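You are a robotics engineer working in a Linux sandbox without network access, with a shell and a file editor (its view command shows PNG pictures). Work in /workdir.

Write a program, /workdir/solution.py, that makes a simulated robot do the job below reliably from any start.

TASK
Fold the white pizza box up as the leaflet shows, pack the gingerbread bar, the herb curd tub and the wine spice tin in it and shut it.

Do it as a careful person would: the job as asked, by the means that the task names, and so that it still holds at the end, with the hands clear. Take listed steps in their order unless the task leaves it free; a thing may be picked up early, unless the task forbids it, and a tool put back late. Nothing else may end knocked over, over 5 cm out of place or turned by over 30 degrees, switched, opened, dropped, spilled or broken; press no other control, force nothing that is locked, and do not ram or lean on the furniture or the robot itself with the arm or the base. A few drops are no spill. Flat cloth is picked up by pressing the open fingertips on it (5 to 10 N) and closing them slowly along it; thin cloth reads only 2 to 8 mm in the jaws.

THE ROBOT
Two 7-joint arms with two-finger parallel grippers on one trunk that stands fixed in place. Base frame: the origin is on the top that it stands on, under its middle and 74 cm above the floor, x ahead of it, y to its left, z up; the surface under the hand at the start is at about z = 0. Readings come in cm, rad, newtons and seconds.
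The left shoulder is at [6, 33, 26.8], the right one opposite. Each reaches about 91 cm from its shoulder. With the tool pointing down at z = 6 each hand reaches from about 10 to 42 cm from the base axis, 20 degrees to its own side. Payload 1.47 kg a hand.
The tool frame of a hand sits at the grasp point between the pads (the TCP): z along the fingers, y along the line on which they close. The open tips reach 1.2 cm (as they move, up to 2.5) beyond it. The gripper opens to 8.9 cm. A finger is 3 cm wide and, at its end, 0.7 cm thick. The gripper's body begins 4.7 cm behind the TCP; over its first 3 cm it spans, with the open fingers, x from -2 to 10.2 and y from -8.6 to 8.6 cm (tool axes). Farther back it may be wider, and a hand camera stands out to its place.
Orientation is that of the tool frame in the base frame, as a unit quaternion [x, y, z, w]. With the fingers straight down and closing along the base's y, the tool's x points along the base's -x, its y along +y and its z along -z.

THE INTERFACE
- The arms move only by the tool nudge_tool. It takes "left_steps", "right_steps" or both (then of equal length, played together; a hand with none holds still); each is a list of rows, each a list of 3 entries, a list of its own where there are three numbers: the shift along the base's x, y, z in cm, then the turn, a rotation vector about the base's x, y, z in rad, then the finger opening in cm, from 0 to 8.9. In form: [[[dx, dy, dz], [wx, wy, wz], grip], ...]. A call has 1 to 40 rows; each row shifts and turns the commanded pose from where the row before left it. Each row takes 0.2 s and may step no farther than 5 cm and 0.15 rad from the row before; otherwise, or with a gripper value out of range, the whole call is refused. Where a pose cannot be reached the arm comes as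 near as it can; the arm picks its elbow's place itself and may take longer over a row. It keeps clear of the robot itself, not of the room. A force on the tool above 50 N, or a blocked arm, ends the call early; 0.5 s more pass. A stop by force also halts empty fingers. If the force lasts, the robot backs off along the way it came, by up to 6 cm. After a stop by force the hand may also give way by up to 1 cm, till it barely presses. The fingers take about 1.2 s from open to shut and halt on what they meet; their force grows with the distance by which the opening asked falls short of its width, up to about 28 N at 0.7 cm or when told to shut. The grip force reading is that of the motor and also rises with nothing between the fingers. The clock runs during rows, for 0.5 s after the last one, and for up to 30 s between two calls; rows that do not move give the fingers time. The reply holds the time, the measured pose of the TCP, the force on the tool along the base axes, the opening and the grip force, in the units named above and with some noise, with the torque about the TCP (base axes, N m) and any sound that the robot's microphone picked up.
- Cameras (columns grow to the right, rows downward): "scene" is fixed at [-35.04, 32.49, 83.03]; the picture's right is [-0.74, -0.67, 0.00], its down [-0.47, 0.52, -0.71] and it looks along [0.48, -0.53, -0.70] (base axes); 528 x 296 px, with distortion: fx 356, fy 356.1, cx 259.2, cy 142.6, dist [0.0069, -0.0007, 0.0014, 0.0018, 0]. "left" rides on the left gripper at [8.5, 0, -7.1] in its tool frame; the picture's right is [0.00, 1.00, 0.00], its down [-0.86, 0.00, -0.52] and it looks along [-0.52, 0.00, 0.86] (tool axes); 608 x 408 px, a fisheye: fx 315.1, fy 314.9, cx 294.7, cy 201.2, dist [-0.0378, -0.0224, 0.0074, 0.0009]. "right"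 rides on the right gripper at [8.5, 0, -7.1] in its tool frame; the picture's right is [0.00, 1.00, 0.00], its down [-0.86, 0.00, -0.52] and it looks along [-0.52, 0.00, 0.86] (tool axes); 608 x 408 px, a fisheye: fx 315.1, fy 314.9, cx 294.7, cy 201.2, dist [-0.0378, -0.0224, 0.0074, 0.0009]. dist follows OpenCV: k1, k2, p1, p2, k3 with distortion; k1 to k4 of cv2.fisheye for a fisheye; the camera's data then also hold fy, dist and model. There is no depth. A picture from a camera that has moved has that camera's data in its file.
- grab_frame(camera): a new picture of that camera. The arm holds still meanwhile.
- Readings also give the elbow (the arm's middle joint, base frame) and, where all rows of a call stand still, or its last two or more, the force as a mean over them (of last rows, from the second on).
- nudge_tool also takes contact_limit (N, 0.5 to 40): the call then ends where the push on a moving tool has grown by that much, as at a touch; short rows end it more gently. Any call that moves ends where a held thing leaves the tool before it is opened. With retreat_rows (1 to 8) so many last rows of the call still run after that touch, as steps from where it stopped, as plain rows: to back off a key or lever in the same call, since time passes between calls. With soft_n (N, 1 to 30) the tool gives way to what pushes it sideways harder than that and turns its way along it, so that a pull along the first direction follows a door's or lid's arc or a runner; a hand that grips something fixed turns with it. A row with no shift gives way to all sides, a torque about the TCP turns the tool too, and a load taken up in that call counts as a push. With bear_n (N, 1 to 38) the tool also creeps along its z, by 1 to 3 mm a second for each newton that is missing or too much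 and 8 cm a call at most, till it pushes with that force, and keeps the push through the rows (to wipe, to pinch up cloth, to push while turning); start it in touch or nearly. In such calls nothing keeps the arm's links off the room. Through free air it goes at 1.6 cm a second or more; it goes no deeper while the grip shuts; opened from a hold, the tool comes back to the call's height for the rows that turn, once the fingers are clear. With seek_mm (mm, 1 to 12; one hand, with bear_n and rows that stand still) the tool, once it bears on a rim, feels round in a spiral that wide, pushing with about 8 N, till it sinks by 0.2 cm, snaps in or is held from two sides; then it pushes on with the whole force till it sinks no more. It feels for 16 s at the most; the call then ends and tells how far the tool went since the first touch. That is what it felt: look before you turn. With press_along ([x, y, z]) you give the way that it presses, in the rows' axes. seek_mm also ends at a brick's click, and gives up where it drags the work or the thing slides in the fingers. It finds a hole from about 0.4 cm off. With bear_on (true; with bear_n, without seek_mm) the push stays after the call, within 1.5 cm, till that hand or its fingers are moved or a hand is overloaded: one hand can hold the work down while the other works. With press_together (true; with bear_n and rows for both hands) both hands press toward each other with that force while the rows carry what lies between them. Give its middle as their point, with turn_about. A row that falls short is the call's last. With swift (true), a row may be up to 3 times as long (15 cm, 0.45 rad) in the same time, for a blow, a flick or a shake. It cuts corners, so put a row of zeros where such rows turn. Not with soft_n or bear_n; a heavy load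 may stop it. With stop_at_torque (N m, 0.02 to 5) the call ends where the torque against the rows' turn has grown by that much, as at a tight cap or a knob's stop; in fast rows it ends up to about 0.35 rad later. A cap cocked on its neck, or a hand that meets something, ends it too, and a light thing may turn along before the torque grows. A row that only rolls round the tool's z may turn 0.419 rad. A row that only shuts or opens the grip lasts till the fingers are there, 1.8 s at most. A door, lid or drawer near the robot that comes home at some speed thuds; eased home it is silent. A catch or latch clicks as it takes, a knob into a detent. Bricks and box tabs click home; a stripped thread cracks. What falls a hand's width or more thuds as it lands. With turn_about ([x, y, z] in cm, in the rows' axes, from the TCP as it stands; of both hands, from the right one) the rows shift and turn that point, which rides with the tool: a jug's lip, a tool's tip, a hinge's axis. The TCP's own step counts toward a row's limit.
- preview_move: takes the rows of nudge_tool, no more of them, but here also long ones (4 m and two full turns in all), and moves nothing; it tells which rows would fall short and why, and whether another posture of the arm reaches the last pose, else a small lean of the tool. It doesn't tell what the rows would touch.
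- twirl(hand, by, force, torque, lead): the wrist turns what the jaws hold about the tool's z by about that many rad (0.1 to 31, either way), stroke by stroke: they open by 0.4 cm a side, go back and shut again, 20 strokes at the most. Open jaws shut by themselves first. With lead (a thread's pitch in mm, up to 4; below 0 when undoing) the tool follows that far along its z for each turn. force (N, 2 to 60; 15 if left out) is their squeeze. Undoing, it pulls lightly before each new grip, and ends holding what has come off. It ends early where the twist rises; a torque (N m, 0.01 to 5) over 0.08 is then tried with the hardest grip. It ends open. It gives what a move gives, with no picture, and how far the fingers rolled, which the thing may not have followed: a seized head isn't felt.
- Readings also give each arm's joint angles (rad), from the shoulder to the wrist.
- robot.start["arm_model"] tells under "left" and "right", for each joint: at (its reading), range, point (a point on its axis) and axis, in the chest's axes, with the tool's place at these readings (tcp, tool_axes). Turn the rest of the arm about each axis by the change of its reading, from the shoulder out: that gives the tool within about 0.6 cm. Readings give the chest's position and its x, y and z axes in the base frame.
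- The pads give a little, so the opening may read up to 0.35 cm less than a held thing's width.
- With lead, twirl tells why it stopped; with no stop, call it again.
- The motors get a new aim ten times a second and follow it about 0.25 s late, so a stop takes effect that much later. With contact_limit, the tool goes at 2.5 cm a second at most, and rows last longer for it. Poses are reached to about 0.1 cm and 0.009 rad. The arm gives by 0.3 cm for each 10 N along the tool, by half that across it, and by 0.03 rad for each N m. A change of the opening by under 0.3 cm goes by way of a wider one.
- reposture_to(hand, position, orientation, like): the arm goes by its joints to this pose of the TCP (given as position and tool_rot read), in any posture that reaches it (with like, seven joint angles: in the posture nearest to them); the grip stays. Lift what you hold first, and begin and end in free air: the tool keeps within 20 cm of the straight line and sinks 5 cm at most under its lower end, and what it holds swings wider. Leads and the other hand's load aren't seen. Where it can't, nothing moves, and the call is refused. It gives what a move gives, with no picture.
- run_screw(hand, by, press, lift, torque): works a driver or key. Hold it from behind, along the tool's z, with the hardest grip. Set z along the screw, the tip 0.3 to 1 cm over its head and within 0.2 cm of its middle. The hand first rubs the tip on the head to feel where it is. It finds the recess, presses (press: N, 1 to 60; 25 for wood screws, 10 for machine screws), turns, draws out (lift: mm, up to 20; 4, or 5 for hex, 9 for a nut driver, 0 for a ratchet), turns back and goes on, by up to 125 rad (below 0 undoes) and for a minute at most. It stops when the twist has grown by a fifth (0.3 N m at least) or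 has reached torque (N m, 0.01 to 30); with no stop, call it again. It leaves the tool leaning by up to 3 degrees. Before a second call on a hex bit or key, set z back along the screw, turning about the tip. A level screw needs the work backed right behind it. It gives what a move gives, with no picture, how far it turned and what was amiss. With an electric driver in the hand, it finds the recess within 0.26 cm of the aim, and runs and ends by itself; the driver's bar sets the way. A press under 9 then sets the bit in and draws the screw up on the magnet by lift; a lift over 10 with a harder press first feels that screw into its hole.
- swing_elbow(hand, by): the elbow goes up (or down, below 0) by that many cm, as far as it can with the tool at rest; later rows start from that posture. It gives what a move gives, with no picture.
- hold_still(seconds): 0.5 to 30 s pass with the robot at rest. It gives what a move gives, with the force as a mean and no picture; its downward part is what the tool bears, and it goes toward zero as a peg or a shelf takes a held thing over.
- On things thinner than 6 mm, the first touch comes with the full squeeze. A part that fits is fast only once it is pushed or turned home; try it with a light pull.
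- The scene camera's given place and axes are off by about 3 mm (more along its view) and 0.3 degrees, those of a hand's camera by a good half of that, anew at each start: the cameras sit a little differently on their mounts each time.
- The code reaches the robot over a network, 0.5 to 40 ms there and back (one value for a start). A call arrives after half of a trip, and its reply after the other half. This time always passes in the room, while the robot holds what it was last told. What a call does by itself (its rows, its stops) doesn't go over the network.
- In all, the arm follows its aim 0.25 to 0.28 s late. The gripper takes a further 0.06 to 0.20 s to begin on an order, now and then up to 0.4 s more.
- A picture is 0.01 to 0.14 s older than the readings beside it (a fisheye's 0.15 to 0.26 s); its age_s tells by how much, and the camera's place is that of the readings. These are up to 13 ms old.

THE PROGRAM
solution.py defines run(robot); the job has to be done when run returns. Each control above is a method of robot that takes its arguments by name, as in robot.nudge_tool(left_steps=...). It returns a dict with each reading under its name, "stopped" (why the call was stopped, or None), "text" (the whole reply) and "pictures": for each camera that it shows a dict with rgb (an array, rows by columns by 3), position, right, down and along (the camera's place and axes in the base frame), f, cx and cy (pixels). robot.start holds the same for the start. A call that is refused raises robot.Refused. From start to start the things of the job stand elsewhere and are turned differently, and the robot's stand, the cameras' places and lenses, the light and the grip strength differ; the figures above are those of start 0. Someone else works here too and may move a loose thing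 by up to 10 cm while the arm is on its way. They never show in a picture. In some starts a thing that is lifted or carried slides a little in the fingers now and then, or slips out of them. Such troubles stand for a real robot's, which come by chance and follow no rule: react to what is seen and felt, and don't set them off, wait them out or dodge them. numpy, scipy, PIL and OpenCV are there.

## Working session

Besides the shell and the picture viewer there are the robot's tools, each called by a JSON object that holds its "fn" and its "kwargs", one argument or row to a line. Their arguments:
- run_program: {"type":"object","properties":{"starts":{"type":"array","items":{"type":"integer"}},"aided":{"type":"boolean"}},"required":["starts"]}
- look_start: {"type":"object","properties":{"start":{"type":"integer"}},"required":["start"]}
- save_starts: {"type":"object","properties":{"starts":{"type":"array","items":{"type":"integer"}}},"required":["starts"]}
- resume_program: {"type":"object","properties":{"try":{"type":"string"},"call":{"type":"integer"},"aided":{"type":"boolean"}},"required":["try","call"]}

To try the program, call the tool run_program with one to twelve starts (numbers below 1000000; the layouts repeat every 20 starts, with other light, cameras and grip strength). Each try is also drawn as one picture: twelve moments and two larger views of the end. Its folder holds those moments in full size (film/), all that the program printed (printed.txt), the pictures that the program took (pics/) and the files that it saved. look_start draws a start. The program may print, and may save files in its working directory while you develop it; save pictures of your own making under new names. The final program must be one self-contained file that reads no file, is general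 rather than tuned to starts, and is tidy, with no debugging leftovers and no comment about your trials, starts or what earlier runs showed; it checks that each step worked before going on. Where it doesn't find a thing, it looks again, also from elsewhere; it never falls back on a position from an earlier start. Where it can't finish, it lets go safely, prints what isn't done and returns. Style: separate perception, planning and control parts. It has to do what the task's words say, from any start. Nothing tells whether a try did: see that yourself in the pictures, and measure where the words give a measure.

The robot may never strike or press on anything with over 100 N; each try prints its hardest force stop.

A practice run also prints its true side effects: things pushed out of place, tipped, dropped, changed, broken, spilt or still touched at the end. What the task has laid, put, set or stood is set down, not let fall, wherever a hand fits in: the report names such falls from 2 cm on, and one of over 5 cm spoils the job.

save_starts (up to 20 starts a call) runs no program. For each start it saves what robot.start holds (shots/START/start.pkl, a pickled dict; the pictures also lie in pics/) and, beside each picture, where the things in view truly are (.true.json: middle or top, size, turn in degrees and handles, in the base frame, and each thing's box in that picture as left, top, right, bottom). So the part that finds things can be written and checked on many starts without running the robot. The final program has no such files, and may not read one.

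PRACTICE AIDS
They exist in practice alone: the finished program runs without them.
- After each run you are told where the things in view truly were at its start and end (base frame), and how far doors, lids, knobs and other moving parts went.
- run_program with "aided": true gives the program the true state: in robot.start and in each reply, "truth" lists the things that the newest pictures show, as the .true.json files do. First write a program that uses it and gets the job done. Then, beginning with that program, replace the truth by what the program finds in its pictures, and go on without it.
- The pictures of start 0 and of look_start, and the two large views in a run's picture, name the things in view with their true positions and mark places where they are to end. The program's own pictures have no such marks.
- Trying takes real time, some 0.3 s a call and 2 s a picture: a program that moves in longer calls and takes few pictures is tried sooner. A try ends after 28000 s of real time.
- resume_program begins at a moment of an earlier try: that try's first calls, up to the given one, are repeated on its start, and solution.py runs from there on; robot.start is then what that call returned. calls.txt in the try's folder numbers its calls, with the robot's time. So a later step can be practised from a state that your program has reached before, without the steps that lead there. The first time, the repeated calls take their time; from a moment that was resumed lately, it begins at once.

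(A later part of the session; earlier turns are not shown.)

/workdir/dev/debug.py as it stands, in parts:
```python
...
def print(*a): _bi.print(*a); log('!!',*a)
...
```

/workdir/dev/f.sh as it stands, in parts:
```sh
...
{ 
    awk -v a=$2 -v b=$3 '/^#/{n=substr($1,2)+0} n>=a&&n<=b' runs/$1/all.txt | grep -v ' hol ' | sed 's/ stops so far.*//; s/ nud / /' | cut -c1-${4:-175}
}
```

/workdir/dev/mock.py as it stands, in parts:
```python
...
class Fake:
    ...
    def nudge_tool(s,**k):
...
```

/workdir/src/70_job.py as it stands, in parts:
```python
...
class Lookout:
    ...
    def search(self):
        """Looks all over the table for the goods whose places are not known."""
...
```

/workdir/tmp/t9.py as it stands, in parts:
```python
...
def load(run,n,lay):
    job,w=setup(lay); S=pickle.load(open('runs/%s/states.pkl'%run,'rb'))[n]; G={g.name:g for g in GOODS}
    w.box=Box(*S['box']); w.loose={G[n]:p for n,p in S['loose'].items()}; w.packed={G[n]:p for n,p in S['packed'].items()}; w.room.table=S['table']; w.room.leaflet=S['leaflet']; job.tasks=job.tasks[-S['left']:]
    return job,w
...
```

{"fn": "run_program", "kwargs": {
  "starts": [117,104,107,118,115,28,37,113],
  "aided": true
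}}

```text
start 117: the program ran to its end; ended at 610 s after 336 calls; force stops 0; side effects: none; picture: runs/074_start117/film.png
truly, at the start (base frame, cm): white pizza box middle [21.7, 3.0, 0.2], turned 161.0 degrees; gingerbread bar middle [20.9, -34.7, 1.0], turned -160.0 degrees; white pizza box inside top [21.6, 2.9, 0.3], turned 161.0 degrees; herb curd tub middle [20.2, 30.1, 1.3], turned -141.0 degrees; wine spice tin middle [36.4, 32.5, 1.1], turned 21.0 degrees; leaflet middle [47.4, -6.3, 13.3], turned -92.0 degrees; white pizza box left side middle [31.7, -0.4, 0.2], turned to 0.0 degrees (shut 90.0, open 0.0); white pizza box left back ear middle [28.1, -10.8, 0.2], turned to 0.0 degrees (shut 90.0, open 0.0); white pizza box left front ear middle [35.3, 10.3, 0.2], turned to -0.0 degrees (shut 90.0, open 0.0); white pizza box left lid wing middle [23.7, -20.8, 0.2], turned to 0.0 degrees (shut 90.0, open 0.0); white pizza box inner wall middle [27.0, 18.7, 0.2], turned to 0.0 degrees (shut 90.0, open 0.0); white pizza box back wall middle [18.1, -7.5, 0.2], turned to -0.0 degrees (shut 90.0, open 0.0); white pizza box wall top middle [26.1, 16.1, 0.2], turned to -0.0 degrees (shut 90.0, open 0.0); white pizza box front wall middle [25.2, 13.5, 0.2], turned to -0.0 degrees (shut 90.0, open 0.0); white pizza box lid middle [14.7, -17.4, 0.2], turned to 0.0 degrees (shut 90.0, open 0.0); white pizza box right front ear middle [15.3, 17.1, 0.2], turned to -0.0 degrees (shut 90.0, open 0.0)
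truly, at the end (base frame, cm): white pizza box middle [25.4, 11.5, 0.2], turned 151.0 degrees; gingerbread bar middle [30.2, -43.9, 1.0], turned -180.0 degrees; white pizza box inside top [25.4, 11.3, 0.3], turned 151.0 degrees; herb curd tub middle [20.2, 30.1, 1.3], turned -141.0 degrees; wine spice tin middle [36.4, 32.5, 1.1], turned 21.0 degrees; leaflet middle [47.4, -6.3, 13.3], turned -92.0 degrees; white pizza box left back ear middle [26.1, 1.3, 2.5], turned to 83.3 degrees (shut 90.0, open 0.0); white pizza box wall top middle [29.5, 18.8, 5.0], turned to 82.3 degrees (shut 90.0, open 0.0); white pizza box left lid wing middle [23.2, -12.3, 0.2], turned to 0.0 degrees (shut 90.0, open 0.0); white pizza box lid middle [15.0, -7.5, 0.2], turned to -0.0 degrees (shut 90.0, open 0.0); white pizza box left side middle [32.6, 7.6, 2.6], turned to 90.1 degrees (shut 90.0, open 0.0); white pizza box right back ear middle [16.5, 6.6, 2.5], turned to 83.9 degrees (shut 90.0, open 0.0); white pizza box inner wall middle [29.3, 18.5, 2.7], turned to 96.8 degrees (shut 90.0, open 0.0); white pizza box back wall middle [20.1, 1.8, 0.2], turned to 0.0 degrees (shut 90.0, open 0.0); white pizza box front wall middle [29.6, 19.1, 2.6], turned to 89.5 degrees (shut 90.0, open 0.0)
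truly, parts that move: white pizza box left side turns from 90 (shut) to 0 (open) degrees: 0 at the start, 0 to 161.2 on the way, 90.1 at the end; white pizza box left back ear turns from 90 (shut) to 0 (open) degrees: 0 at the start, -78.8 to 162.7 on the way, 83.3 at the end; white pizza box left front ear turns from 90 (shut) to 0 (open) degrees: -0 at the start, -78.9 to 161.6 on the way, 89.6 at the end; white pizza box left lid wing turns from 90 (shut) to 0 (open) degrees: 0 at the start, 0 to 0 on the way, 0 at the end; white pizza box inner wall turns from 90 (shut) to 0 (open) degrees: 0 at the start, 0 to 106 on the way, 96.8 at the end; white pizza box back wall turns from 90 (shut) to 0 (open) degrees: -0 at the start, -0.4 to 0.4 on the way, 0 at the end; white pizza box wall top turns from 90 (shut) to 0 (open) degrees: -0 at the start, -0 to 97.5 on the way, 82.3 at the end; white pizza box front wall turns from 90 (shut) to 0 (open) degrees: -0 at the start, -0.1 to 90.5 on the way, 89.5 at the end

start 104: the program ran to its end; ended at 559 s after 302 calls; force stops 0; side effects: none; picture: runs/074_start104/film.png
truly, at the start (base frame, cm): white pizza box middle [13.2, -13.2, 0.2], turned 178.0 degrees; gingerbread bar middle [29.8, -64.7, 1.0], turned 64.0 degrees; white pizza box inside top [13.1, -13.4, 0.3], turned 178.0 degrees; herb curd tub middle [1.7, 12.2, 1.3], turned -158.0 degrees; wine spice tin middle [10.8, 18.5, 1.1], turned -90.0 degrees; leaflet middle [43.6, -30.7, 13.3], turned -108.0 degrees; white pizza box left lid wing middle [21.9, -35.5, 0.2], turned to 0.0 degrees (shut 90.0, open 0.0); white pizza box lid flap middle [12.0, -44.9, 0.2], turned to 0.0 degrees (shut 90.0, open 0.0); white pizza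 box lid middle [12.4, -34.8, 0.2], turned to 0.0 degrees (shut 90.0, open 0.0); white pizza box left back ear middle [23.3, -24.6, 0.2], turned to 0.0 degrees (shut 90.0, open 0.0); white pizza box left front ear middle [24.1, -2.3, 0.2], turned to -0.0 degrees (shut 90.0, open 0.0); white pizza box left side middle [23.7, -13.6, 0.2], turned to 0.0 degrees (shut 90.0, open 0.0); white pizza box back wall middle [12.8, -24.3, 0.2], turned to -0.0 degrees (shut 90.0, open 0.0); white pizza box right lid wing middle [2.8, -34.8, 0.2], turned to 0.0 degrees (shut 90.0, open 0.0); white pizza box front wall middle [13.5, -2.1, 0.2], turned to -0.0 degrees (shut 90.0, open 0.0); white pizza box wall top middle [13.6, 0.6, 0.2], turned to -0.0 degrees (shut 90.0, open 0.0)
truly, at the end (base frame, cm): white pizza box middle [31.6, 7.7, 0.2], turned 165.0 degrees; gingerbread bar middle [29.8, -64.7, 1.0], turned 64.0 degrees; white pizza box inside top [31.6, 7.5, 0.3], turned 165.0 degrees; herb curd tub middle [1.7, 12.2, 1.3], turned -158.0 degrees; wine spice tin middle [10.8, 18.5, 1.1], turned -90.0 degrees; leaflet middle [42.9, -31.3, 13.3], turned -106.0 degrees; white pizza box wall top middle [33.8, 15.7, 5.0], turned to 81.4 degrees (shut 90.0, open 0.0); white pizza box lid flap middle [23.2, -22.9, 0.2], turned to 0.0 degrees (shut 90.0, open 0.0); white pizza box right side middle [23.7, 9.8, 2.6], turned to 90.1 degrees (shut 90.0, open 0.0); white pizza box inner wall middle [33.7, 15.4, 2.7], turned to 97.6 degrees (shut 90.0, open 0.0); white pizza box front wall middle [33.9, 16.1, 2.6], turned to 89.5 degrees (shut 90.0, open 0.0); white pizza box left lid wing middle [35.0, -16.0, 0.2], turned to 0.3 degrees (shut 90.0, open 0.0); white pizza box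 lid middle [25.9, -13.2, 0.2], turned to -0.0 degrees (shut 90.0, open 0.0); white pizza box right back ear middle [24.0, 0.8, 2.5], turned to 83.1 degrees (shut 90.0, open 0.0); white pizza box left side middle [39.5, 5.5, 2.6], turned to 90.0 degrees (shut 90.0, open 0.0); white pizza box left back ear middle [34.6, -2.1, 2.6], turned to 83.2 degrees (shut 90.0, open 0.0)
truly, parts that move: white pizza box left lid wing turns from 90 (shut) to 0 (open) degrees: 0 at the start, 0 to 0.3 on the way, 0.3 at the end; white pizza box lid flap turns from 90 (shut) to 0 (open) degrees: 0 at the start, 0 to 0 on the way, 0 at the end; white pizza box lid turns from 90 (shut) to 0 (open) degrees: 0 at the start, -0.4 to 0.2 on the way, -0 at the end; white pizza box left back ear turns from 90 (shut) to 0 (open) degrees: 0 at the start, -78.7 to 162.7 on the way, 83.2 at the end; white pizza box left front ear turns from 90 (shut) to 0 (open) degrees: -0 at the start, -78.8 to 161.6 on the way, 89.6 at the end; white pizza box left side turns from 90 (shut) to 0 (open) degrees: 0 at the start, 0 to 161 on the way, 90 at the end; white pizza box back wall turns from 90 (shut) to 0 (open) degrees: -0 at the start, -0.2 to 0.4 on the way, 0 at the end; white pizza box right lid wing turns from 90 (shut) to 0 (open) degrees: 0 at the start, 0 to 0 on the way, 0 at the end

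start 107: the program ran to its end; ended at 747 s after 383 calls; force stops 2, the hardest at 50 N; side effects: none; picture: runs/074_start107/film.png
truly, at the start (base frame, cm): white pizza box middle [16.3, -14.4, 0.2], turned 170.0 degrees; gingerbread bar middle [29.8, -62.7, 1.0], turned 36.0 degrees; white pizza box inside top [16.3, -14.6, 0.3], turned 170.0 degrees; herb curd tub middle [34.8, 9.8, 1.3], turned -58.0 degrees; wine spice tin middle [10.7, 13.0, 1.1], turned -13.0 degrees; leaflet middle [48.4, -19.9, 13.3], turned -93.0 degrees; white pizza box left lid wing middle [21.8, -37.7, 0.2], turned to 0.0 degrees (shut 90.0, open 0.0); white pizza box left front ear middle [28.7, -5.2, 0.2], turned to -0.0 degrees (shut 90.0, open 0.0); white pizza box left back ear middle [24.7, -27.1, 0.2], turned to 0.0 degrees (shut 90.0, open 0.0); white pizza box lid flap middle [10.7, -45.6, 0.2], turned to 0.0 degrees (shut 90.0, open 0.0); white pizza box lid middle [12.5, -35.7, 0.2], turned to 0.0 degrees (shut 90.0, open 0.0); white pizza box left side middle [26.7, -16.3, 0.2], turned to 0.0 degrees (shut 90.0, open 0.0); white pizza box back wall middle [14.4, -25.3, 0.2], turned to -0.0 degrees (shut 90.0, open 0.0); white pizza box wall top middle [18.8, -0.8, 0.2], turned to -0.0 degrees (shut 90.0, open 0.0); white pizza box front wall middle [18.3, -3.5, 0.2], turned to -0.0 degrees (shut 90.0, open 0.0); white pizza box inner wall middle [19.3, 1.8, 0.2], turned to 0.0 degrees (shut 90.0, open 0.0)
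truly, at the end (base frame, cm): white pizza box middle [33.9, 11.3, 0.2], turned 134.0 degrees; gingerbread bar middle [29.8, -62.7, 1.0], turned 36.0 degrees; white pizza box inside top [33.7, 11.2, 0.3], turned 134.0 degrees; herb curd tub middle [34.1, -52.1, 1.3], turned -103.0 degrees; wine spice tin middle [10.7, 13.0, 1.1], turned -13.0 degrees; white pizza box right side middle [28.2, 17.1, 2.6], turned to 90.0 degrees (shut 90.0, open 0.0); white pizza box wall top middle [39.8, 17.1, 5.0], turned to 81.5 degrees (shut 90.0, open 0.0); white pizza box right back ear middle [23.9, 9.1, 2.6], turned to 83.8 degrees (shut 90.0, open 0.0); white pizza box left back ear middle [31.4, 1.2, 2.6], turned to 80.4 degrees (shut 90.0, open 0.0); white pizza box inner wall middle [39.5, 16.9, 2.7], turned to 97.6 degrees (shut 90.0, open 0.0); white pizza box left lid wing middle [24.9, -10.9, 0.2], turned to 0.1 degrees (shut 90.0, open 0.0); white pizza box front wall middle [40.1, 17.4, 2.6], turned to 89.5 degrees (shut 90.0, open 0.0); leaflet middle [48.4, -19.9, 13.3], turned -93.0 degrees; white pizza box lid middle [18.4, -3.9, 0.2], turned to -0.0 degrees (shut 90.0, open 0.0); white pizza box left side middle [39.6, 5.5, 2.6], turned to 90.0 degrees (shut 90.0, open 0.0); white pizza box back wall middle [26.0, 3.5, 0.2], turned to 0.0 degrees (shut 90.0, open 0.0)
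truly, parts that move: white pizza box left lid wing turns from 90 (shut) to 0 (open) degrees: 0 at the start, 0 to 0.1 on the way, 0.1 at the end; white pizza box left front ear turns from 90 (shut) to 0 (open) degrees: -0 at the start, -78 to 166.5 on the way, 89.6 at the end; white pizza box left back ear turns from 90 (shut) to 0 (open) degrees: 0 at the start, -78 to 157.6 on the way, 80.4 at the end; white pizza box lid flap turns from 90 (shut) to 0 (open) degrees: 0 at the start, 0 to 0 on the way, 0 at the end; white pizza box lid turns from 90 (shut) to 0 (open) degrees: 0 at the start, -0.5 to 0.2 on the way, -0 at the end; white pizza box left side turns from 90 (shut) to 0 (open) degrees: 0 at the start, 0 to 160.8 on the way, 90 at the end; white pizza box back wall turns from 90 (shut) to 0 (open) degrees: -0 at the start, -0.3 to 0.5 on the way, 0 at the end; white pizza box wall top turns from 90 (shut) to 0 (open) degrees: -0 at the start, -0.2 to 97.1 on the way, 81.5 at the end
Could not fold up the left side, as stopped in row 3 (right hand): the force on the tool passed its limit at 50 N (the readings are from after the stop); the commanded pose is now the measured one.
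Could not fold up the left side, as stopped in row 2 (right hand): the force on the tool passed its limit at 50 N (the readings are from after the stop); the commanded pose is now the measured one.

start 118: the program ran to its end; ended at 783 s after 432 calls; force stops 1, the hardest at 50 N; side effects: none; picture: runs/074_start118/film.png
truly, at the start (base frame, cm): white pizza box middle [20.0, 7.0, 0.2], turned 174.0 degrees; gingerbread bar middle [37.7, -39.9, 1.0], turned 103.0 degrees; white pizza box inside top [20.0, 6.9, 0.3], turned 174.0 degrees; herb curd tub middle [28.0, 43.2, 1.3], turned 167.0 degrees; wine spice tin middle [23.1, 32.3, 1.1], turned -30.0 degrees; leaflet middle [45.4, -3.9, 13.3], turned -84.0 degrees; white pizza box left side middle [30.6, 6.0, 0.2], turned to 0.0 degrees (shut 90.0, open 0.0); white pizza box left back ear middle [29.5, -4.9, 0.2], turned to 0.0 degrees (shut 90.0, open 0.0); white pizza box left front ear middle [31.6, 17.2, 0.2], turned to -0.0 degrees (shut 90.0, open 0.0); white pizza box left lid wing middle [27.4, -15.7, 0.2], turned to 0.0 degrees (shut 90.0, open 0.0); white pizza box back wall middle [19.0, -4.0, 0.2], turned to -0.0 degrees (shut 90.0, open 0.0); white pizza box front wall middle [21.1, 18.1, 0.2], turned to -0.0 degrees (shut 90.0, open 0.0); white pizza box inner wall middle [21.6, 23.5, 0.2], turned to 0.0 degrees (shut 90.0, open 0.0); white pizza box wall top middle [21.4, 20.8, 0.2], turned to -0.0 degrees (shut 90.0, open 0.0); white pizza box lid middle [17.9, -14.5, 0.2], turned to 0.0 degrees (shut 90.0, open 0.0)
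truly, at the end (base frame, cm): white pizza box middle [24.1, -8.0, 0.2], turned 180.0 degrees; gingerbread bar middle [46.1, -44.1, 1.0], turned 90.0 degrees; white pizza box inside top [24.1, -8.2, 0.3], turned 180.0 degrees; herb curd tub middle [28.0, 43.2, 1.3], turned 167.0 degrees; wine spice tin middle [23.1, 32.3, 1.1], turned -30.0 degrees; white pizza box wall top middle [24.1, 0.3, 5.0], turned to 81.8 degrees (shut 90.0, open 0.0); white pizza box right side middle [15.9, -8.0, 2.6], turned to 89.9 degrees (shut 90.0, open 0.0); white pizza box inner wall middle [24.1, 0.0, 2.7], turned to 97.3 degrees (shut 90.0, open 0.0); white pizza box front wall middle [24.1, 0.7, 2.6], turned to 89.5 degrees (shut 90.0, open 0.0); white pizza box right back ear middle [18.6, -16.5, 2.6], turned to 84.9 degrees (shut 90.0, open 0.0); white pizza box lid flap middle [23.9, -39.7, 0.2], turned to 0.0 degrees (shut 90.0, open 0.0); white pizza box left side middle [32.2, -8.0, 2.6], turned to 89.9 degrees (shut 90.0, open 0.0); white pizza box left lid wing middle [33.5, -30.0, 0.2], turned to 0.3 degrees (shut 90.0, open 0.0); white pizza box lid middle [24.0, -29.6, 0.2], turned to -0.0 degrees (shut 90.0, open 0.0); white pizza box left back ear middle [29.5, -16.7, 2.6], turned to 82.3 degrees (shut 90.0, open 0.0); leaflet middle [45.4, -3.9, 13.3], turned -84.0 degrees
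truly, parts that move: white pizza box left side turns from 90 (shut) to 0 (open) degrees: 0 at the start, 0 to 161 on the way, 89.9 at the end; white pizza box left back ear turns from 90 (shut) to 0 (open) degrees: 0 at the start, -78.4 to 161.2 on the way, 82.3 at the end; white pizza box left front ear turns from 90 (shut) to 0 (open) degrees: -0 at the start, -78.5 to 157.5 on the way, 89.6 at the end; white pizza box left lid wing turns from 90 (shut) to 0 (open) degrees: 0 at the start, 0 to 0.3 on the way, 0.3 at the end; white pizza box back wall turns from 90 (shut) to 0 (open) degrees: -0 at the start, -0.1 to 0.9 on the way, 0 at the end; white pizza box front wall turns from 90 (shut) to 0 (open) degrees: -0 at the start, -0 to 90.6 on the way, 89.5 at the end; white pizza box inner wall turns from 90 (shut) to 0 (open) degrees: 0 at the start, 0 to 108.2 on the way, 97.3 at the end; white pizza box wall top turns from 90 (shut) to 0 (open) degrees: -0 at the start, -0 to 97.2 on the way, 81.8 at the end
Could not fold up the left side, as stopped in row 6 (left hand): the force on the tool passed its limit at 50 N (the readings are from after the stop); the commanded pose is now the measured one.
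Could not roll the front wall into its slots, as stopped in row 15 (left hand): the force on the tool changed by as much as was asked; the commanded pose now lies on the row's line, as far along as the tool got.

start 115: the program ran to its end; ended at 949 s after 499 calls; force stops 0; side effects: none; picture: runs/074_start115/film.png
truly, at the start (base frame, cm): white pizza box middle [12.1, -15.9, 0.2], turned -177.0 degrees; gingerbread bar middle [24.2, -55.0, 1.0], turned 142.0 degrees; white pizza box inside top [12.1, -16.1, 0.3], turned -177.0 degrees; herb curd tub middle [24.0, 20.5, 1.3], turned 103.0 degrees; wine spice tin middle [23.3, 12.0, 1.1], turned -163.0 degrees; leaflet middle [42.8, -24.2, 13.3], turned -85.0 degrees; white pizza box left front ear middle [22.0, -4.1, 0.2], turned to -0.0 degrees (shut 90.0, open 0.0); white pizza box left side middle [22.6, -15.3, 0.2], turned to 0.0 degrees (shut 90.0, open 0.0); white pizza box left back ear middle [23.2, -26.3, 0.2], turned to 0.0 degrees (shut 90.0, open 0.0); white pizza box front wall middle [11.4, -4.8, 0.2], turned to -0.0 degrees (shut 90.0, open 0.0); white pizza box wall top middle [11.3, -2.1, 0.2], turned to -0.0 degrees (shut 90.0, open 0.0); white pizza box inner wall middle [11.1, 0.6, 0.2], turned to 0.0 degrees (shut 90.0, open 0.0); white pizza box left lid wing middle [22.9, -37.2, 0.2], turned to 0.0 degrees (shut 90.0, open 0.0); white pizza box lid flap middle [13.9, -47.5, 0.2], turned to 0.0 degrees (shut 90.0, open 0.0); white pizza box back wall middle [12.7, -26.9, 0.2], turned to -0.0 degrees (shut 90.0, open 0.0); white pizza box lid middle [13.3, -37.5, 0.2], turned to 0.0 degrees (shut 90.0, open 0.0)
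truly, at the end (base frame, cm): white pizza box middle [27.5, 4.0, 0.2], turned 136.0 degrees; white pizza box inside top [27.4, 3.9, 0.3], turned 136.0 degrees; herb curd tub middle [52.1, 16.2, 1.3], turned -32.0 degrees; wine spice tin middle [47.9, 23.5, 1.1], turned -179.0 degrees; leaflet middle [42.9, -24.3, 13.3], turned -85.0 degrees; white pizza box left lid wing middle [19.0, -18.3, 0.2], turned to 0.1 degrees (shut 90.0, open 0.0); white pizza box right side middle [21.6, 9.7, 2.6], turned to 90.0 degrees (shut 90.0, open 0.0); white pizza box wall top middle [33.3, 10.0, 5.0], turned to 80.9 degrees (shut 90.0, open 0.0); white pizza box right back ear middle [17.5, 1.7, 2.5], turned to 83.0 degrees (shut 90.0, open 0.0); white pizza box left back ear middle [25.3, -6.0, 2.5], turned to 82.6 degrees (shut 90.0, open 0.0); white pizza box lid middle [12.4, -11.4, 0.2], turned to -0.0 degrees (shut 90.0, open 0.0); white pizza box inner wall middle [33.0, 9.8, 2.7], turned to 98.1 degrees (shut 90.0, open 0.0); white pizza box lid flap middle [5.3, -18.6, 0.2], turned to 0.0 degrees (shut 90.0, open 0.0); white pizza box front wall middle [33.5, 10.3, 2.6], turned to 89.5 degrees (shut 90.0, open 0.0); white pizza box left side middle [33.3, -1.6, 2.6], turned to 90.0 degrees (shut 90.0, open 0.0); white pizza box back wall middle [19.7, -3.9, 0.2], turned to 0.0 degrees (shut 90.0, open 0.0)
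truly, parts that move: white pizza box left front ear turns from 90 (shut) to 0 (open) degrees: -0 at the start, -77.9 to 162.7 on the way, 89.6 at the end; white pizza box left side turns from 90 (shut) to 0 (open) degrees: 0 at the start, 0 to 160.8 on the way, 90 at the end; white pizza box left back ear turns from 90 (shut) to 0 (open) degrees: 0 at the start, -77.9 to 161.6 on the way, 82.6 at the end; white pizza box front wall turns from 90 (shut) to 0 (open) degrees: -0 at the start, -0.1 to 89.8 on the way, 89.5 at the end; white pizza box wall top turns from 90 (shut) to 0 (open) degrees: -0 at the start, -0.2 to 96.9 on the way, 80.9 at the end; white pizza box inner wall turns from 90 (shut) to 0 (open) degrees: 0 at the start, 0 to 107.4 on the way, 98.1 at the end; white pizza box left lid wing turns from 90 (shut) to 0 (open) degrees: 0 at the start, 0 to 0.1 on the way, 0.1 at the end; white pizza box lid flap turns from 90 (shut) to 0 (open) degrees: 0 at the start, 0 to 0 on the way, 0 at the end
Could not lift the right side, as the fingers did not close on the wine spice tin.

start 28: the program ran to its end; ended at 935 s after 482 calls; force stops 0; side effects: none; picture: runs/074_start28/film.png
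truly, at the start (base frame, cm): white pizza box middle [10.6, -14.9, 0.2], turned -175.0 degrees; gingerbread bar middle [16.3, -57.2, 1.0], turned -49.0 degrees; white pizza box inside top [10.6, -15.1, 0.3], turned -175.0 degrees; herb curd tub middle [24.3, 17.0, 1.3], turned -111.0 degrees; wine spice tin middle [29.6, 6.4, 1.1], turned -75.0 degrees; leaflet middle [40.6, -24.4, 13.3], turned -94.0 degrees; white pizza box left front ear middle [20.2, -2.8, 0.2], turned to -0.0 degrees (shut 90.0, open 0.0); white pizza box left side middle [21.1, -14.1, 0.2], turned to 0.0 degrees (shut 90.0, open 0.0); white pizza box left back ear middle [22.0, -25.0, 0.2], turned to 0.0 degrees (shut 90.0, open 0.0); white pizza box front wall middle [9.7, -3.9, 0.2], turned to -0.0 degrees (shut 90.0, open 0.0); white pizza box wall top middle [9.5, -1.2, 0.2], turned to -0.0 degrees (shut 90.0, open 0.0); white pizza box inner wall middle [9.2, 1.5, 0.2], turned to 0.0 degrees (shut 90.0, open 0.0); white pizza box left lid wing middle [21.9, -36.0, 0.2], turned to 0.0 degrees (shut 90.0, open 0.0)
truly, at the end (base frame, cm): white pizza box middle [28.0, 7.5, 0.2], turned 134.0 degrees; white pizza box inside top [27.9, 7.4, 0.3], turned 134.0 degrees; herb curd tub middle [17.5, 23.4, 1.3], turned -110.0 degrees; wine spice tin middle [48.2, 21.9, 1.1], turned -75.0 degrees; white pizza box right side middle [22.4, 13.4, 2.6], turned to 90.2 degrees (shut 90.0, open 0.0); white pizza box wall top middle [34.1, 13.3, 5.0], turned to 81.6 degrees (shut 90.0, open 0.0); white pizza box right back ear middle [18.0, 5.5, 2.5], turned to 82.9 degrees (shut 90.0, open 0.0); white pizza box left back ear middle [25.5, -2.4, 2.5], turned to 81.8 degrees (shut 90.0, open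 0.0); leaflet middle [40.6, -24.4, 13.3], turned -94.0 degrees; white pizza box inner wall middle [33.8, 13.1, 2.7], turned to 97.5 degrees (shut 90.0, open 0.0); white pizza box left lid wing middle [18.8, -14.5, 0.2], turned to 0.1 degrees (shut 90.0, open 0.0); white pizza box front wall middle [34.3, 13.6, 2.6], turned to 89.5 degrees (shut 90.0, open 0.0); white pizza box lid middle [12.4, -7.4, 0.2], turned to -0.0 degrees (shut 90.0, open 0.0); white pizza box left side middle [33.7, 1.7, 2.6], turned to 90.2 degrees (shut 90.0, open 0.0); white pizza box back wall middle [20.0, -0.1, 0.2], turned to 0.0 degrees (shut 90.0, open 0.0); white pizza box lid flap middle [5.1, -14.4, 0.2], turned to 0.0 degrees (shut 90.0, open 0.0)
truly, parts that move: white pizza box left front ear turns from 90 (shut) to 0 (open) degrees: -0 at the start, -78.4 to 162.1 on the way, 89.6 at the end; white pizza box left side turns from 90 (shut) to 0 (open) degrees: 0 at the start, 0 to 161 on the way, 90.2 at the end; white pizza box left back ear turns from 90 (shut) to 0 (open) degrees: 0 at the start, -78.4 to 162 on the way, 81.8 at the end; white pizza box front wall turns from 90 (shut) to 0 (open) degrees: -0 at the start, -0.1 to 90.6 on the way, 89.5 at the end; white pizza box wall top turns from 90 (shut) to 0 (open) degrees: -0 at the start, -0.2 to 97.2 on the way, 81.6 at the end; white pizza box inner wall turns from 90 (shut) to 0 (open) degrees: 0 at the start, 0 to 105.9 on the way, 97.5 at the end; white pizza box left lid wing turns from 90 (shut) to 0 (open) degrees: 0 at the start, 0 to 0.1 on the way, 0.1 at the end; white pizza box back wall turns from 90 (shut) to 0 (open) degrees: -0 at the start, -0.2 to 0.4 on the way, 0 at the end
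Could not lift the right side, as the fingers did not close on the herb curd tub.

start 37: the program ran to its end; ended at 655 s after 356 calls; force stops 0; side effects: none; picture: runs/074_start37/film.png
truly, at the start (base frame, cm): white pizza box middle [21.7, 3.0, 0.2], turned 161.0 degrees; gingerbread bar middle [20.9, -34.7, 1.0], turned -160.0 degrees; white pizza box inside top [21.6, 2.9, 0.3], turned 161.0 degrees; herb curd tub middle [20.2, 30.1, 1.3], turned -141.0 degrees; wine spice tin middle [36.3, 32.5, 1.1], turned 21.0 degrees; leaflet middle [47.4, -6.3, 13.3], turned -92.0 degrees; white pizza box left side middle [31.7, -0.3, 0.2], turned to 0.0 degrees (shut 90.0, open 0.0); white pizza box left back ear middle [28.1, -10.8, 0.2], turned to 0.0 degrees (shut 90.0, open 0.0); white pizza box left front ear middle [35.3, 10.3, 0.2], turned to -0.0 degrees (shut 90.0, open 0.0); white pizza box inner wall middle [27.0, 18.7, 0.2], turned to 0.0 degrees (shut 90.0, open 0.0); white pizza box wall top middle [26.1, 16.1, 0.2], turned to -0.0 degrees (shut 90.0, open 0.0); white pizza box front wall middle [25.2, 13.5, 0.2], turned to -0.0 degrees (shut 90.0, open 0.0); white pizza box left lid wing middle [23.7, -20.8, 0.2], turned to 0.0 degrees (shut 90.0, open 0.0); white pizza box back wall middle [18.1, -7.4, 0.2], turned to -0.0 degrees (shut 90.0, open 0.0); white pizza box right front ear middle [15.3, 17.1, 0.2], turned to -0.0 degrees (shut 90.0, open 0.0); white pizza box lid middle [14.7, -17.4, 0.2], turned to 0.0 degrees (shut 90.0, open 0.0)
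truly, at the end (base frame, cm): white pizza box middle [23.7, 3.8, 0.2], turned 165.0 degrees; gingerbread bar middle [30.4, -43.9, 1.0], turned -180.0 degrees; white pizza box inside top [23.7, 3.7, 0.3], turned 165.0 degrees; herb curd tub middle [40.0, 42.0, 1.3], turned -125.0 degrees; wine spice tin middle [36.3, 32.5, 1.1], turned 21.0 degrees; white pizza box wall top middle [25.9, 11.9, 5.0], turned to 82.1 degrees (shut 90.0, open 0.0); white pizza box lid flap middle [15.5, -26.8, 0.2], turned to 0.0 degrees (shut 90.0, open 0.0); white pizza box inner wall middle [25.8, 11.5, 2.7], turned to 97.0 degrees (shut 90.0, open 0.0); white pizza box right side middle [15.9, 6.0, 2.6], turned to 90.1 degrees (shut 90.0, open 0.0); white pizza box front wall middle [26.0, 12.2, 2.6], turned to 89.5 degrees (shut 90.0, open 0.0); white pizza box left lid wing middle [27.3, -19.8, 0.2], turned to 0.0 degrees (shut 90.0, open 0.0); white pizza box lid middle [18.1, -17.0, 0.2], turned to -0.0 degrees (shut 90.0, open 0.0); white pizza box left side middle [31.6, 1.7, 2.6], turned to 90.0 degrees (shut 90.0, open 0.0); white pizza box right back ear middle [16.2, -3.0, 2.5], turned to 84.5 degrees (shut 90.0, open 0.0); white pizza box left back ear middle [26.8, -6.0, 2.5], turned to 80.5 degrees (shut 90.0, open 0.0); white pizza box right lid wing middle [8.8, -14.9, 0.2], turned to 0.2 degrees (shut 90.0, open 0.0)
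truly, parts that move: white pizza box left side turns from 90 (shut) to 0 (open) degrees: 0 at the start, 0 to 161.2 on the way, 90 at the end; white pizza box left back ear turns from 90 (shut) to 0 (open) degrees: 0 at the start, -78.8 to 157.9 on the way, 80.5 at the end; white pizza box left front ear turns from 90 (shut) to 0 (open) degrees: -0 at the start, -78.8 to 160.9 on the way, 89.6 at the end; white pizza box inner wall turns from 90 (shut) to 0 (open) degrees: 0 at the start, 0 to 108.9 on the way, 97 at the end; white pizza box wall top turns from 90 (shut) to 0 (open) degrees: -0 at the start, -0 to 97.2 on the way, 82.1 at the end; white pizza box front wall turns from 90 (shut) to 0 (open) degrees: -0 at the start, -0.1 to 90.5 on the way, 89.5 at the end; white pizza box left lid wing turns from 90 (shut) to 0 (open) degrees: 0 at the start, 0 to 0 on the way, 0 at the end; white pizza box back wall turns from 90 (shut) to 0 (open) degrees: -0 at the start, -0 to 0.6 on the way, 0 at the end

start 113: the program ran to its end; ended at 577 s after 319 calls; force stops 0; side effects: none; picture: runs/074_start113/film.png
truly, at the start (base frame, cm): white pizza box middle [19.1, 12.8, 0.2], turned -178.0 degrees; gingerbread bar middle [31.0, -40.8, 1.0], turned -171.0 degrees; white pizza box inside top [19.1, 12.7, 0.3], turned -178.0 degrees; herb curd tub middle [17.6, 39.7, 1.3], turned 80.0 degrees; wine spice tin middle [44.2, 28.0, 1.1], turned -83.0 degrees; leaflet middle [46.5, -6.1, 13.3], turned -85.0 degrees; white pizza box left back ear middle [29.9, 2.1, 0.2], turned to 0.0 degrees (shut 90.0, open 0.0); white pizza box left lid wing middle [29.2, -8.9, 0.2], turned to 0.0 degrees (shut 90.0, open 0.0); white pizza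 box left side middle [29.7, 13.1, 0.2], turned to 0.0 degrees (shut 90.0, open 0.0); white pizza box lid middle [19.7, -8.8, 0.2], turned to 0.0 degrees (shut 90.0, open 0.0); white pizza box back wall middle [19.4, 1.8, 0.2], turned to -0.0 degrees (shut 90.0, open 0.0); white pizza box left front ear middle [29.3, 24.3, 0.2], turned to -0.0 degrees (shut 90.0, open 0.0); white pizza box lid flap middle [19.9, -18.9, 0.2], turned to 0.0 degrees (shut 90.0, open 0.0); white pizza box inner wall middle [18.7, 29.3, 0.2], turned to 0.0 degrees (shut 90.0, open 0.0); white pizza box right lid wing middle [10.1, -9.4, 0.2], turned to 0.0 degrees (shut 90.0, open 0.0); white pizza box wall top middle [18.7, 26.6, 0.2], turned to -0.0 degrees (shut 90.0, open 0.0)
truly, at the end (base frame, cm): white pizza box middle [22.3, 0.3, 0.2], turned 179.0 degrees; gingerbread bar middle [31.0, -40.8, 1.0], turned -171.0 degrees; white pizza box inside top [22.3, 0.2, 0.3], turned 179.0 degrees; herb curd tub middle [29.5, 43.8, 1.3], turned 95.0 degrees; wine spice tin middle [44.2, 28.0, 1.1], turned -83.0 degrees; white pizza box wall top middle [22.4, 8.7, 5.0], turned to 82.1 degrees (shut 90.0, open 0.0); white pizza box right side middle [14.2, 0.4, 2.6], turned to 90.2 degrees (shut 90.0, open 0.0); white pizza box right back ear middle [16.8, -8.2, 2.5], turned to 84.2 degrees (shut 90.0, open 0.0); white pizza box inner wall middle [22.4, 8.3, 2.7], turned to 96.9 degrees (shut 90.0, open 0.0); white pizza box front wall middle [22.4, 9.0, 2.6], turned to 89.5 degrees (shut 90.0, open 0.0); white pizza box left side middle [30.5, 0.2, 2.6], turned to 90.2 degrees (shut 90.0, open 0.0); white pizza box left back ear middle [27.7, -8.5, 2.5], turned to 81.9 degrees (shut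 90.0, open 0.0); white pizza box lid flap middle [21.9, -31.4, 0.2], turned to 0.0 degrees (shut 90.0, open 0.0); white pizza box back wall middle [22.2, -10.8, 0.2], turned to 0.0 degrees (shut 90.0, open 0.0); white pizza box left lid wing middle [31.6, -21.8, 0.2], turned to 0.0 degrees (shut 90.0, open 0.0); white pizza box lid middle [22.0, -21.3, 0.2], turned to -0.0 degrees (shut 90.0, open 0.0)
truly, parts that move: white pizza box left back ear turns from 90 (shut) to 0 (open) degrees: 0 at the start, -78.8 to 160.5 on the way, 81.9 at the end; white pizza box left lid wing turns from 90 (shut) to 0 (open) degrees: 0 at the start, 0 to 0 on the way, 0 at the end; white pizza box left side turns from 90 (shut) to 0 (open) degrees: 0 at the start, 0 to 161.4 on the way, 90.2 at the end; white pizza box lid turns from 90 (shut) to 0 (open) degrees: 0 at the start, -0.5 to 0 on the way, -0 at the end; white pizza box back wall turns from 90 (shut) to 0 (open) degrees: -0 at the start, -0 to 0.7 on the way, 0 at the end; white pizza box left front ear turns from 90 (shut) to 0 (open) degrees: -0 at the start, -78.9 to 159.8 on the way, 89.6 at the end; white pizza box lid flap turns from 90 (shut) to 0 (open) degrees: 0 at the start, 0 to 0 on the way, 0 at the end; white pizza box inner wall turns from 90 (shut) to 0 (open) degrees: 0 at the start, 0 to 109.1 on the way, 96.9 at the end
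```

```bash
cd /workdir; for r in 074_start107 074_start118; do grep -B7 -A1 "^>>> STOP" runs/$r/all.txt | grep -v " hol \|!!" | sed 's/ stops so far.*//; s/ nud / /' | cut -c1-170; echo; done; grep -h "LEAFLET" -B6 runs/074_start104/all.txt | cut -c1-170
```

```text
#42 109 rep R(-5.02 -4.05 8.29) w0.01 F(0 -0 -0) q[ 0.9 -0.5  0.   2.9  0.   0.8  1.1] d(-0.1 -0.1 0)  
#47 114 L(4.99 -16.02 0.61) w0.00 F(1 0 -0) R(-4.97 -3.87 0.68) w0.01 F(1 -1 1) d(-0.1 -0.1 0) LS=20 
#48 116 L(4.97 -15.98 0.29) w0.00 F(2 -4 9) R(-5.01 -3.97 0.29) w0.01 F(-0 3 5) d(-0.1 -0.1 0) LS=20 
#49 118 L(4.97 -15.98 0.29) w0.00 F(1 -3 9) R(-5.01 -3.98 0.28) w0.01 F(2 3 10) d(-0.1 -0.1 0) LS=20 
#50 119 L(4.48 -16.38 0.27) w0.00 F(1 2 5) R(-5.93 -4.90 0.29) w0.01 F(0 1 7) d(-0.5 -0.4 0) LS=20 
#51 120 L(4.26 -16.73 0.30) w0.00 F(-0 -1 2) R(-6.38 -5.28 0.28) w0.01 F(-0 1 1) d(-0.9 -0.6 0) LS=20
>>> STOP stopped in row 3 (right hand): the force on the tool passed its limit at 50 N (the readings are from after the
--
#61 149 R(5.04 -4.01 8.21) w0.01 F(0 2 -0) d(-0.1 -0.1 0) LS=20
#62 150 rep L(-4.96 -16.06 8.20) w0.00 F(-1 -0 0) q[ 1.  -0.1  0.   2.6  0.   0.7 -2.3] d(-0.1 -0.1 0) 
#67 156 L(-5.00 -15.95 0.73) w0.00 F(0 -1 -0) R(5.06 -3.98 0.72) w0.01 F(0 0 0) d(-0.1 -0.1 0) LS=20
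#68 158 L(-4.99 -16.04 0.30) w0.00 F(1 -0 3) R(5.09 -4.10 0.28) w0.01 F(0 1 5) d(-0.1 -0.1 0) LS=20
#69 159 L(-4.99 -16.04 0.29) w0.00 F(0 -3 9) R(5.09 -4.11 0.27) w0.01 F(3 2 9) d(-0.1 -0.1 0) LS=20
#70 160 L(-5.19 -16.31 0.28) w0.00 F(1 -1 2) R(4.72 -4.47 0.30) w0.01 F(0 0 1) d(-0.3 -0.4 0) LS=20
>>> STOP stopped in row 2 (right hand): the force on the tool passed its limit at 50 N (the readings are from after the

#64 123 rep L(5.47 -1.03 8.27) w0.00 F(0 1 -1) q[ 1.3 -0.7  0.   3.   0.   0.8 -1.9] d(-0.3 -0.2 0)  head pan, tilt: [0.127, 1.114]
#65 130 rep R(-11.90 4.48 8.23) w0.00 F(0 -0 -0) q[0.8 0.1 0.2 2.3 0.1 0.8 2.5] d(-0.3 -0.2 0)  head pan, tilt: [0.127, 1.114]
#66 131 R(-12.00 4.45 8.20) w3.47 F(-0 0 -0) d(-0.3 -0.2 0) LS=21 head pan, tilt: [0.127, 1.114]
#71 136 L(5.48 -1.03 0.76) w0.00 F(-0 -0 -1) d(-0.3 -0.2 0) LS=21 head pan, tilt: [0.127, 1.114]
#72 139 L(5.56 -1.03 0.25) w0.00 F(-1 -7 18) d(-0.4 -0.1 0) LS=21 head pan, tilt: [0.127, 1.114]
#73 140 L(5.39 -0.94 0.28) w0.00 F(1 -1 2) d(-0.5 -0.1 0) LS=21 head pan, tilt: [0.127, 1.114]
>>> STOP stopped in row 6 (left hand): the force on the tool passed its limit at 50 N (the readings are from after the 

#291 544 nud L(-1.03 -6.52 0.42) w0.01 F(3 11 3) R(-0.07 7.31 0.62) w0.00 F(-2 -8 24) d(0.1 -0.3 0) FW=90 WT=70 IW=109 LS=90 LFE=90 LBE=83 RS=90 RFE=90 RBE=83 
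#292 545 nud L(-1.03 -6.70 0.42) w0.01 F(2 18 1) R(-0.08 7.23 0.62) w0.00 F(-1 -9 24) d(0.1 -0.3 0) FW=90 WT=72 IW=108 LS=90 LFE=90 LBE=83 RS=90 RFE=90 RBE=83 
#293 549 nud L(-0.10 -8.27 6.94) w0.01 F(-1 -0 -0) R(-0.06 7.35 0.62) w0.00 F(-2 -8 26) d(0.1 -0.2 0) FW=90 WT=76 IW=103 LS=90 LFE=90 LBE=83 RS=90 RFE=90 RBE=83 
#294 551 nud L(-0.13 -8.24 5.16) w0.01 F(5 -1 11) R(-0.07 7.37 0.62) w0.00 F(-1 -7 26) d(0.1 -0.2 0) FW=90 WT=81 IW=98 LS=90 LFE=90 LBE=83 RS=90 RFE=90 RBE=83 heard: clic
#295 552 nud L(-1.06 -8.20 8.06) w0.01 F(0 -0 0) R(-0.06 7.38 0.62) w0.00 F(-1 -6 25) d(0.1 -0.2 0) FW=90 WT=81 IW=98 LS=90 LFE=90 LBE=83 RS=90 RFE=90 RBE=83 
#296 554 nud R(1.91 7.54 8.39) w0.00 F(-1 -0 -0) d(0.4 0.5 0) FW=90 WT=81 IW=98 LS=90 LFE=90 LBE=83 RS=90 RFE=90 RBE=83 
>>> LEAFLET [42.9, -31.3, 13.3]
```

```bash
cd /workdir; cat > tmp/t13.py <<'EOF'
import glob,re,numpy as np
out=[]
for f in sorted(glob.glob('runs/07[024]*/all.txt')):
    L=open(f).read().split('\n'); q={}; cur=None
    for i,l in enumerate(L):
        m=re.search(r'rep ([LR]).*q\[([^\]]*)\]',l)
        if m: q[m[1]]=[float(x) for x in m[2].split()]
        if 'slide' in l and 'Press' in l and l.endswith((' ',)) : cur=dict(h=re.findall(r'([LR]):Press',l),stop='',q=None,l=l[10:70])
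        if cur and cur['q'] is None and re.search(r'nud [LR]\([^)]* 0\.[23]\d\)',l): cur['q']={h:q.get(h) for h in cur['h']}
        if cur and 'STOP' in l: cur['stop']=l[20:45]
        if cur and ' saw ' in l:
            if cur['q']: out.append((max(v[3] for v in cur['q'].values() if v),f[5:-8],{h:(v[1],v[3],v[5]) for h,v in cur['q'].items() if v},cur['stop']))
            cur=None
out.sort(key=lambda o:-o[0])
for o in out[:22]: print(*o[1:])
print(len(out),[o for o in out[22:] if o[3]])
EOF
python3 tmp/t13.py; python3 - <<'EOF'
import pickle,glob
d=pickle.load(open('/workdir/shots/0/start.pkl','rb')); print(d['arm_model']['left']['range'])
EOF
sed -n '/LEAFLET/,+6p' runs/074_start104/all.txt | cut -c1-150 | head; grep "==\|LEAFLET\|slide\|route" runs/074_start104/log.txt | tail -8 | cut -c1-150
```

```text
070_start15 {'L': (-0.8, 2.8, 1.1), 'R': (-0.6, 3.0, 0.8)} 
072_start35 {'L': (-0.1, 2.5, 0.7), 'R': (-0.7, 3.0, 0.8)} 
072_start35 {'L': (-0.2, 2.6, 0.7), 'R': (-0.6, 3.0, 0.8)} 
074_start28 {'L': (-0.1, 2.5, 0.7), 'R': (-0.7, 3.0, 0.8)} 
070_start15 {'L': (-0.2, 2.7, 0.7), 'R': (-0.5, 2.9, 0.7)} 
070_start7 {'R': (-0.5, 2.9, 0.8), 'L': (-0.3, 2.7, 0.7)} row 3 (right hand): the f
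072_start28 {'L': (-0.3, 2.7, 0.7), 'R': (-0.5, 2.9, 0.7)} 
072_start28 {'L': (-0.5, 2.9, 0.7), 'R': (0.0, 2.4, 0.7)} 
072_start35 {'L': (-0.2, 2.7, 0.7), 'R': (-0.5, 2.9, 0.8)} 
072_start35 {'L': (-0.2, 2.7, 0.7), 'R': (-0.6, 2.9, 0.8)} 
072_start36 {'R': (-0.1, 2.6, 0.7), 'L': (-0.5, 2.9, 0.7)} 
072_start36 {'L': (-0.5, 2.9, 0.8), 'R': (-0.3, 2.7, 0.7)} 
074_start104 {'L': (-0.3, 2.7, 0.7), 'R': (-0.5, 2.9, 0.8)} 
074_start107 {'R': (-0.5, 2.9, 0.8), 'L': (-0.3, 2.7, 0.7)} row 3 (right hand): the f
074_start107 {'R': (-0.5, 2.9, 0.7), 'L': (-0.3, 2.7, 0.7)} 
074_start115 {'L': (-0.2, 2.7, 0.7), 'R': (-0.5, 2.9, 0.8)} 
074_start115 {'L': (-0.2, 2.7, 0.7), 'R': (-0.5, 2.9, 0.8)} 
074_start28 {'L': (-0.2, 2.7, 0.7), 'R': (-0.6, 2.9, 0.8)} 
074_start28 {'L': (-0.9, 2.8, 1.2), 'R': (-0.5, 2.9, 0.8)} 
074_start28 {'L': (-0.9, 2.8, 1.2), 'R': (-0.5, 2.9, 0.8)} 
074_start28 {'L': (-0.9, 2.8, 1.2), 'R': (-0.5, 2.9, 0.8)} 
072_start25 {'L': (-0.2, 2.4, 1.0), 'R': (-0.3, 2.8, 0.7)} 
35 [(2.8, '072_start28', {'L': (-0.2, 2.7, 0.7), 'R': (-0.8, 2.8, 1.1)}, 'row 4 (right hand): the f'), (2.8, '074_start107', {'L': (-0.1, 2.6, 0.7), 'R': (-0.8, 2.8, 1.1)}, 'row 2 (right hand): the f')]
[[-3.05433, 3.05433], [-2.02458, 2.05949], [-3.05433, 3.05433], [-0.05236, 3.15905], [-3.05433, 3.05433], [-1.65806, 3.10669], [-3.05433, 3.05433]]
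>>> LEAFLET [42.9, -31.3, 13.3]
#297 556 rep R(-4.37 31.27 32.23) w0.00 F(1 1 0) q[-0.4 -0.8 -0.   2.5  0.7  1.8 -2. ] d(0.4 0.5 0)  
#298 558 rep L(5.87 -0.45 34.61) w0.01 F(0 1 0) q[ 0.7 -1.   0.   2.5  0.1  1.2  0.7] d(0.4 0.5 0)  
#299 559 hol d(0.4 0.5 0)  
>>>   saw [ 31.7   7.8 164.8] FW=90(90) WT=82(81) IW=97(98)
>>> enough
>>> END cpu 145 real 824 FW=90 WT=81 IW=98 LS=90 LBE=83 RS=90 RBE=83
#147 == fold in the left front ear t288
#169 == fold in the right front ear t330
#189 == fold in the left back ear t367
#189   slide R:SideGrip to [ 32.   8. 165.] c0.1+1.0 
#228 == fold in the right back ear t428
#247 == lift the front wall t459
#273 == roll the front wall into its slots t499
#297 LEAFLET [42.9, -31.3, 13.3]
```

```bash
cd /workdir; cat > solution.py <<'EOF'
import numpy as np
np.set_printoptions(precision=2,suppress=True,linewidth=200)
def run(robot):
    def show(r,t=''):
        print(t,np.array(r['right_position']),np.array(r['right_ft_force']),np.array(r['right_joint angles']),np.array(r['right_elbow']),np.array(r['left_ft_force']).round(),(r['stopped'] or '')[:60],'%.1f'%r['time_s'])
    show(robot.start)
    for k in range(12):
        d=[0.25,0.2,0]
        show(robot.nudge_tool(right_steps=[[d,[0,0,0],0]],left_steps=[[[.15,.12,0],[0,0,0],0]]))
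EOF
grep -A12 "^#49 " runs/074_start107/all.txt | head -3 | cut -c1-100; grep "slide" runs/074_start107/log.txt | head -3
```

```text
#49 118 nud L(4.97 -15.98 0.29) w0.00 F(1 -3 9) R(-5.01 -3.98 0.28) w0.01 F(2 3 10) d(-0.1 -0.1 0) L
#50 119 nud L(4.48 -16.38 0.27) w0.00 F(1 2 5) R(-5.93 -4.90 0.29) w0.01 F(0 1 7) d(-0.5 -0.4 0) LS=
#51 120 nud L(4.26 -16.73 0.30) w0.00 F(-0 -1 2) R(-6.38 -5.28 0.28) w0.01 F(-0 1 1) d(-0.9 -0.6 0) 
#40   slide R:Press L:Press to [ 22. -12. 180.] c3.4+1.5 
#59   slide L:Press R:Press to [ 22. -12. 180.] c3.7+1.5 
#78   slide R:Press L:Press to [ 22. -12. 180.] c4.9+1.5 
```

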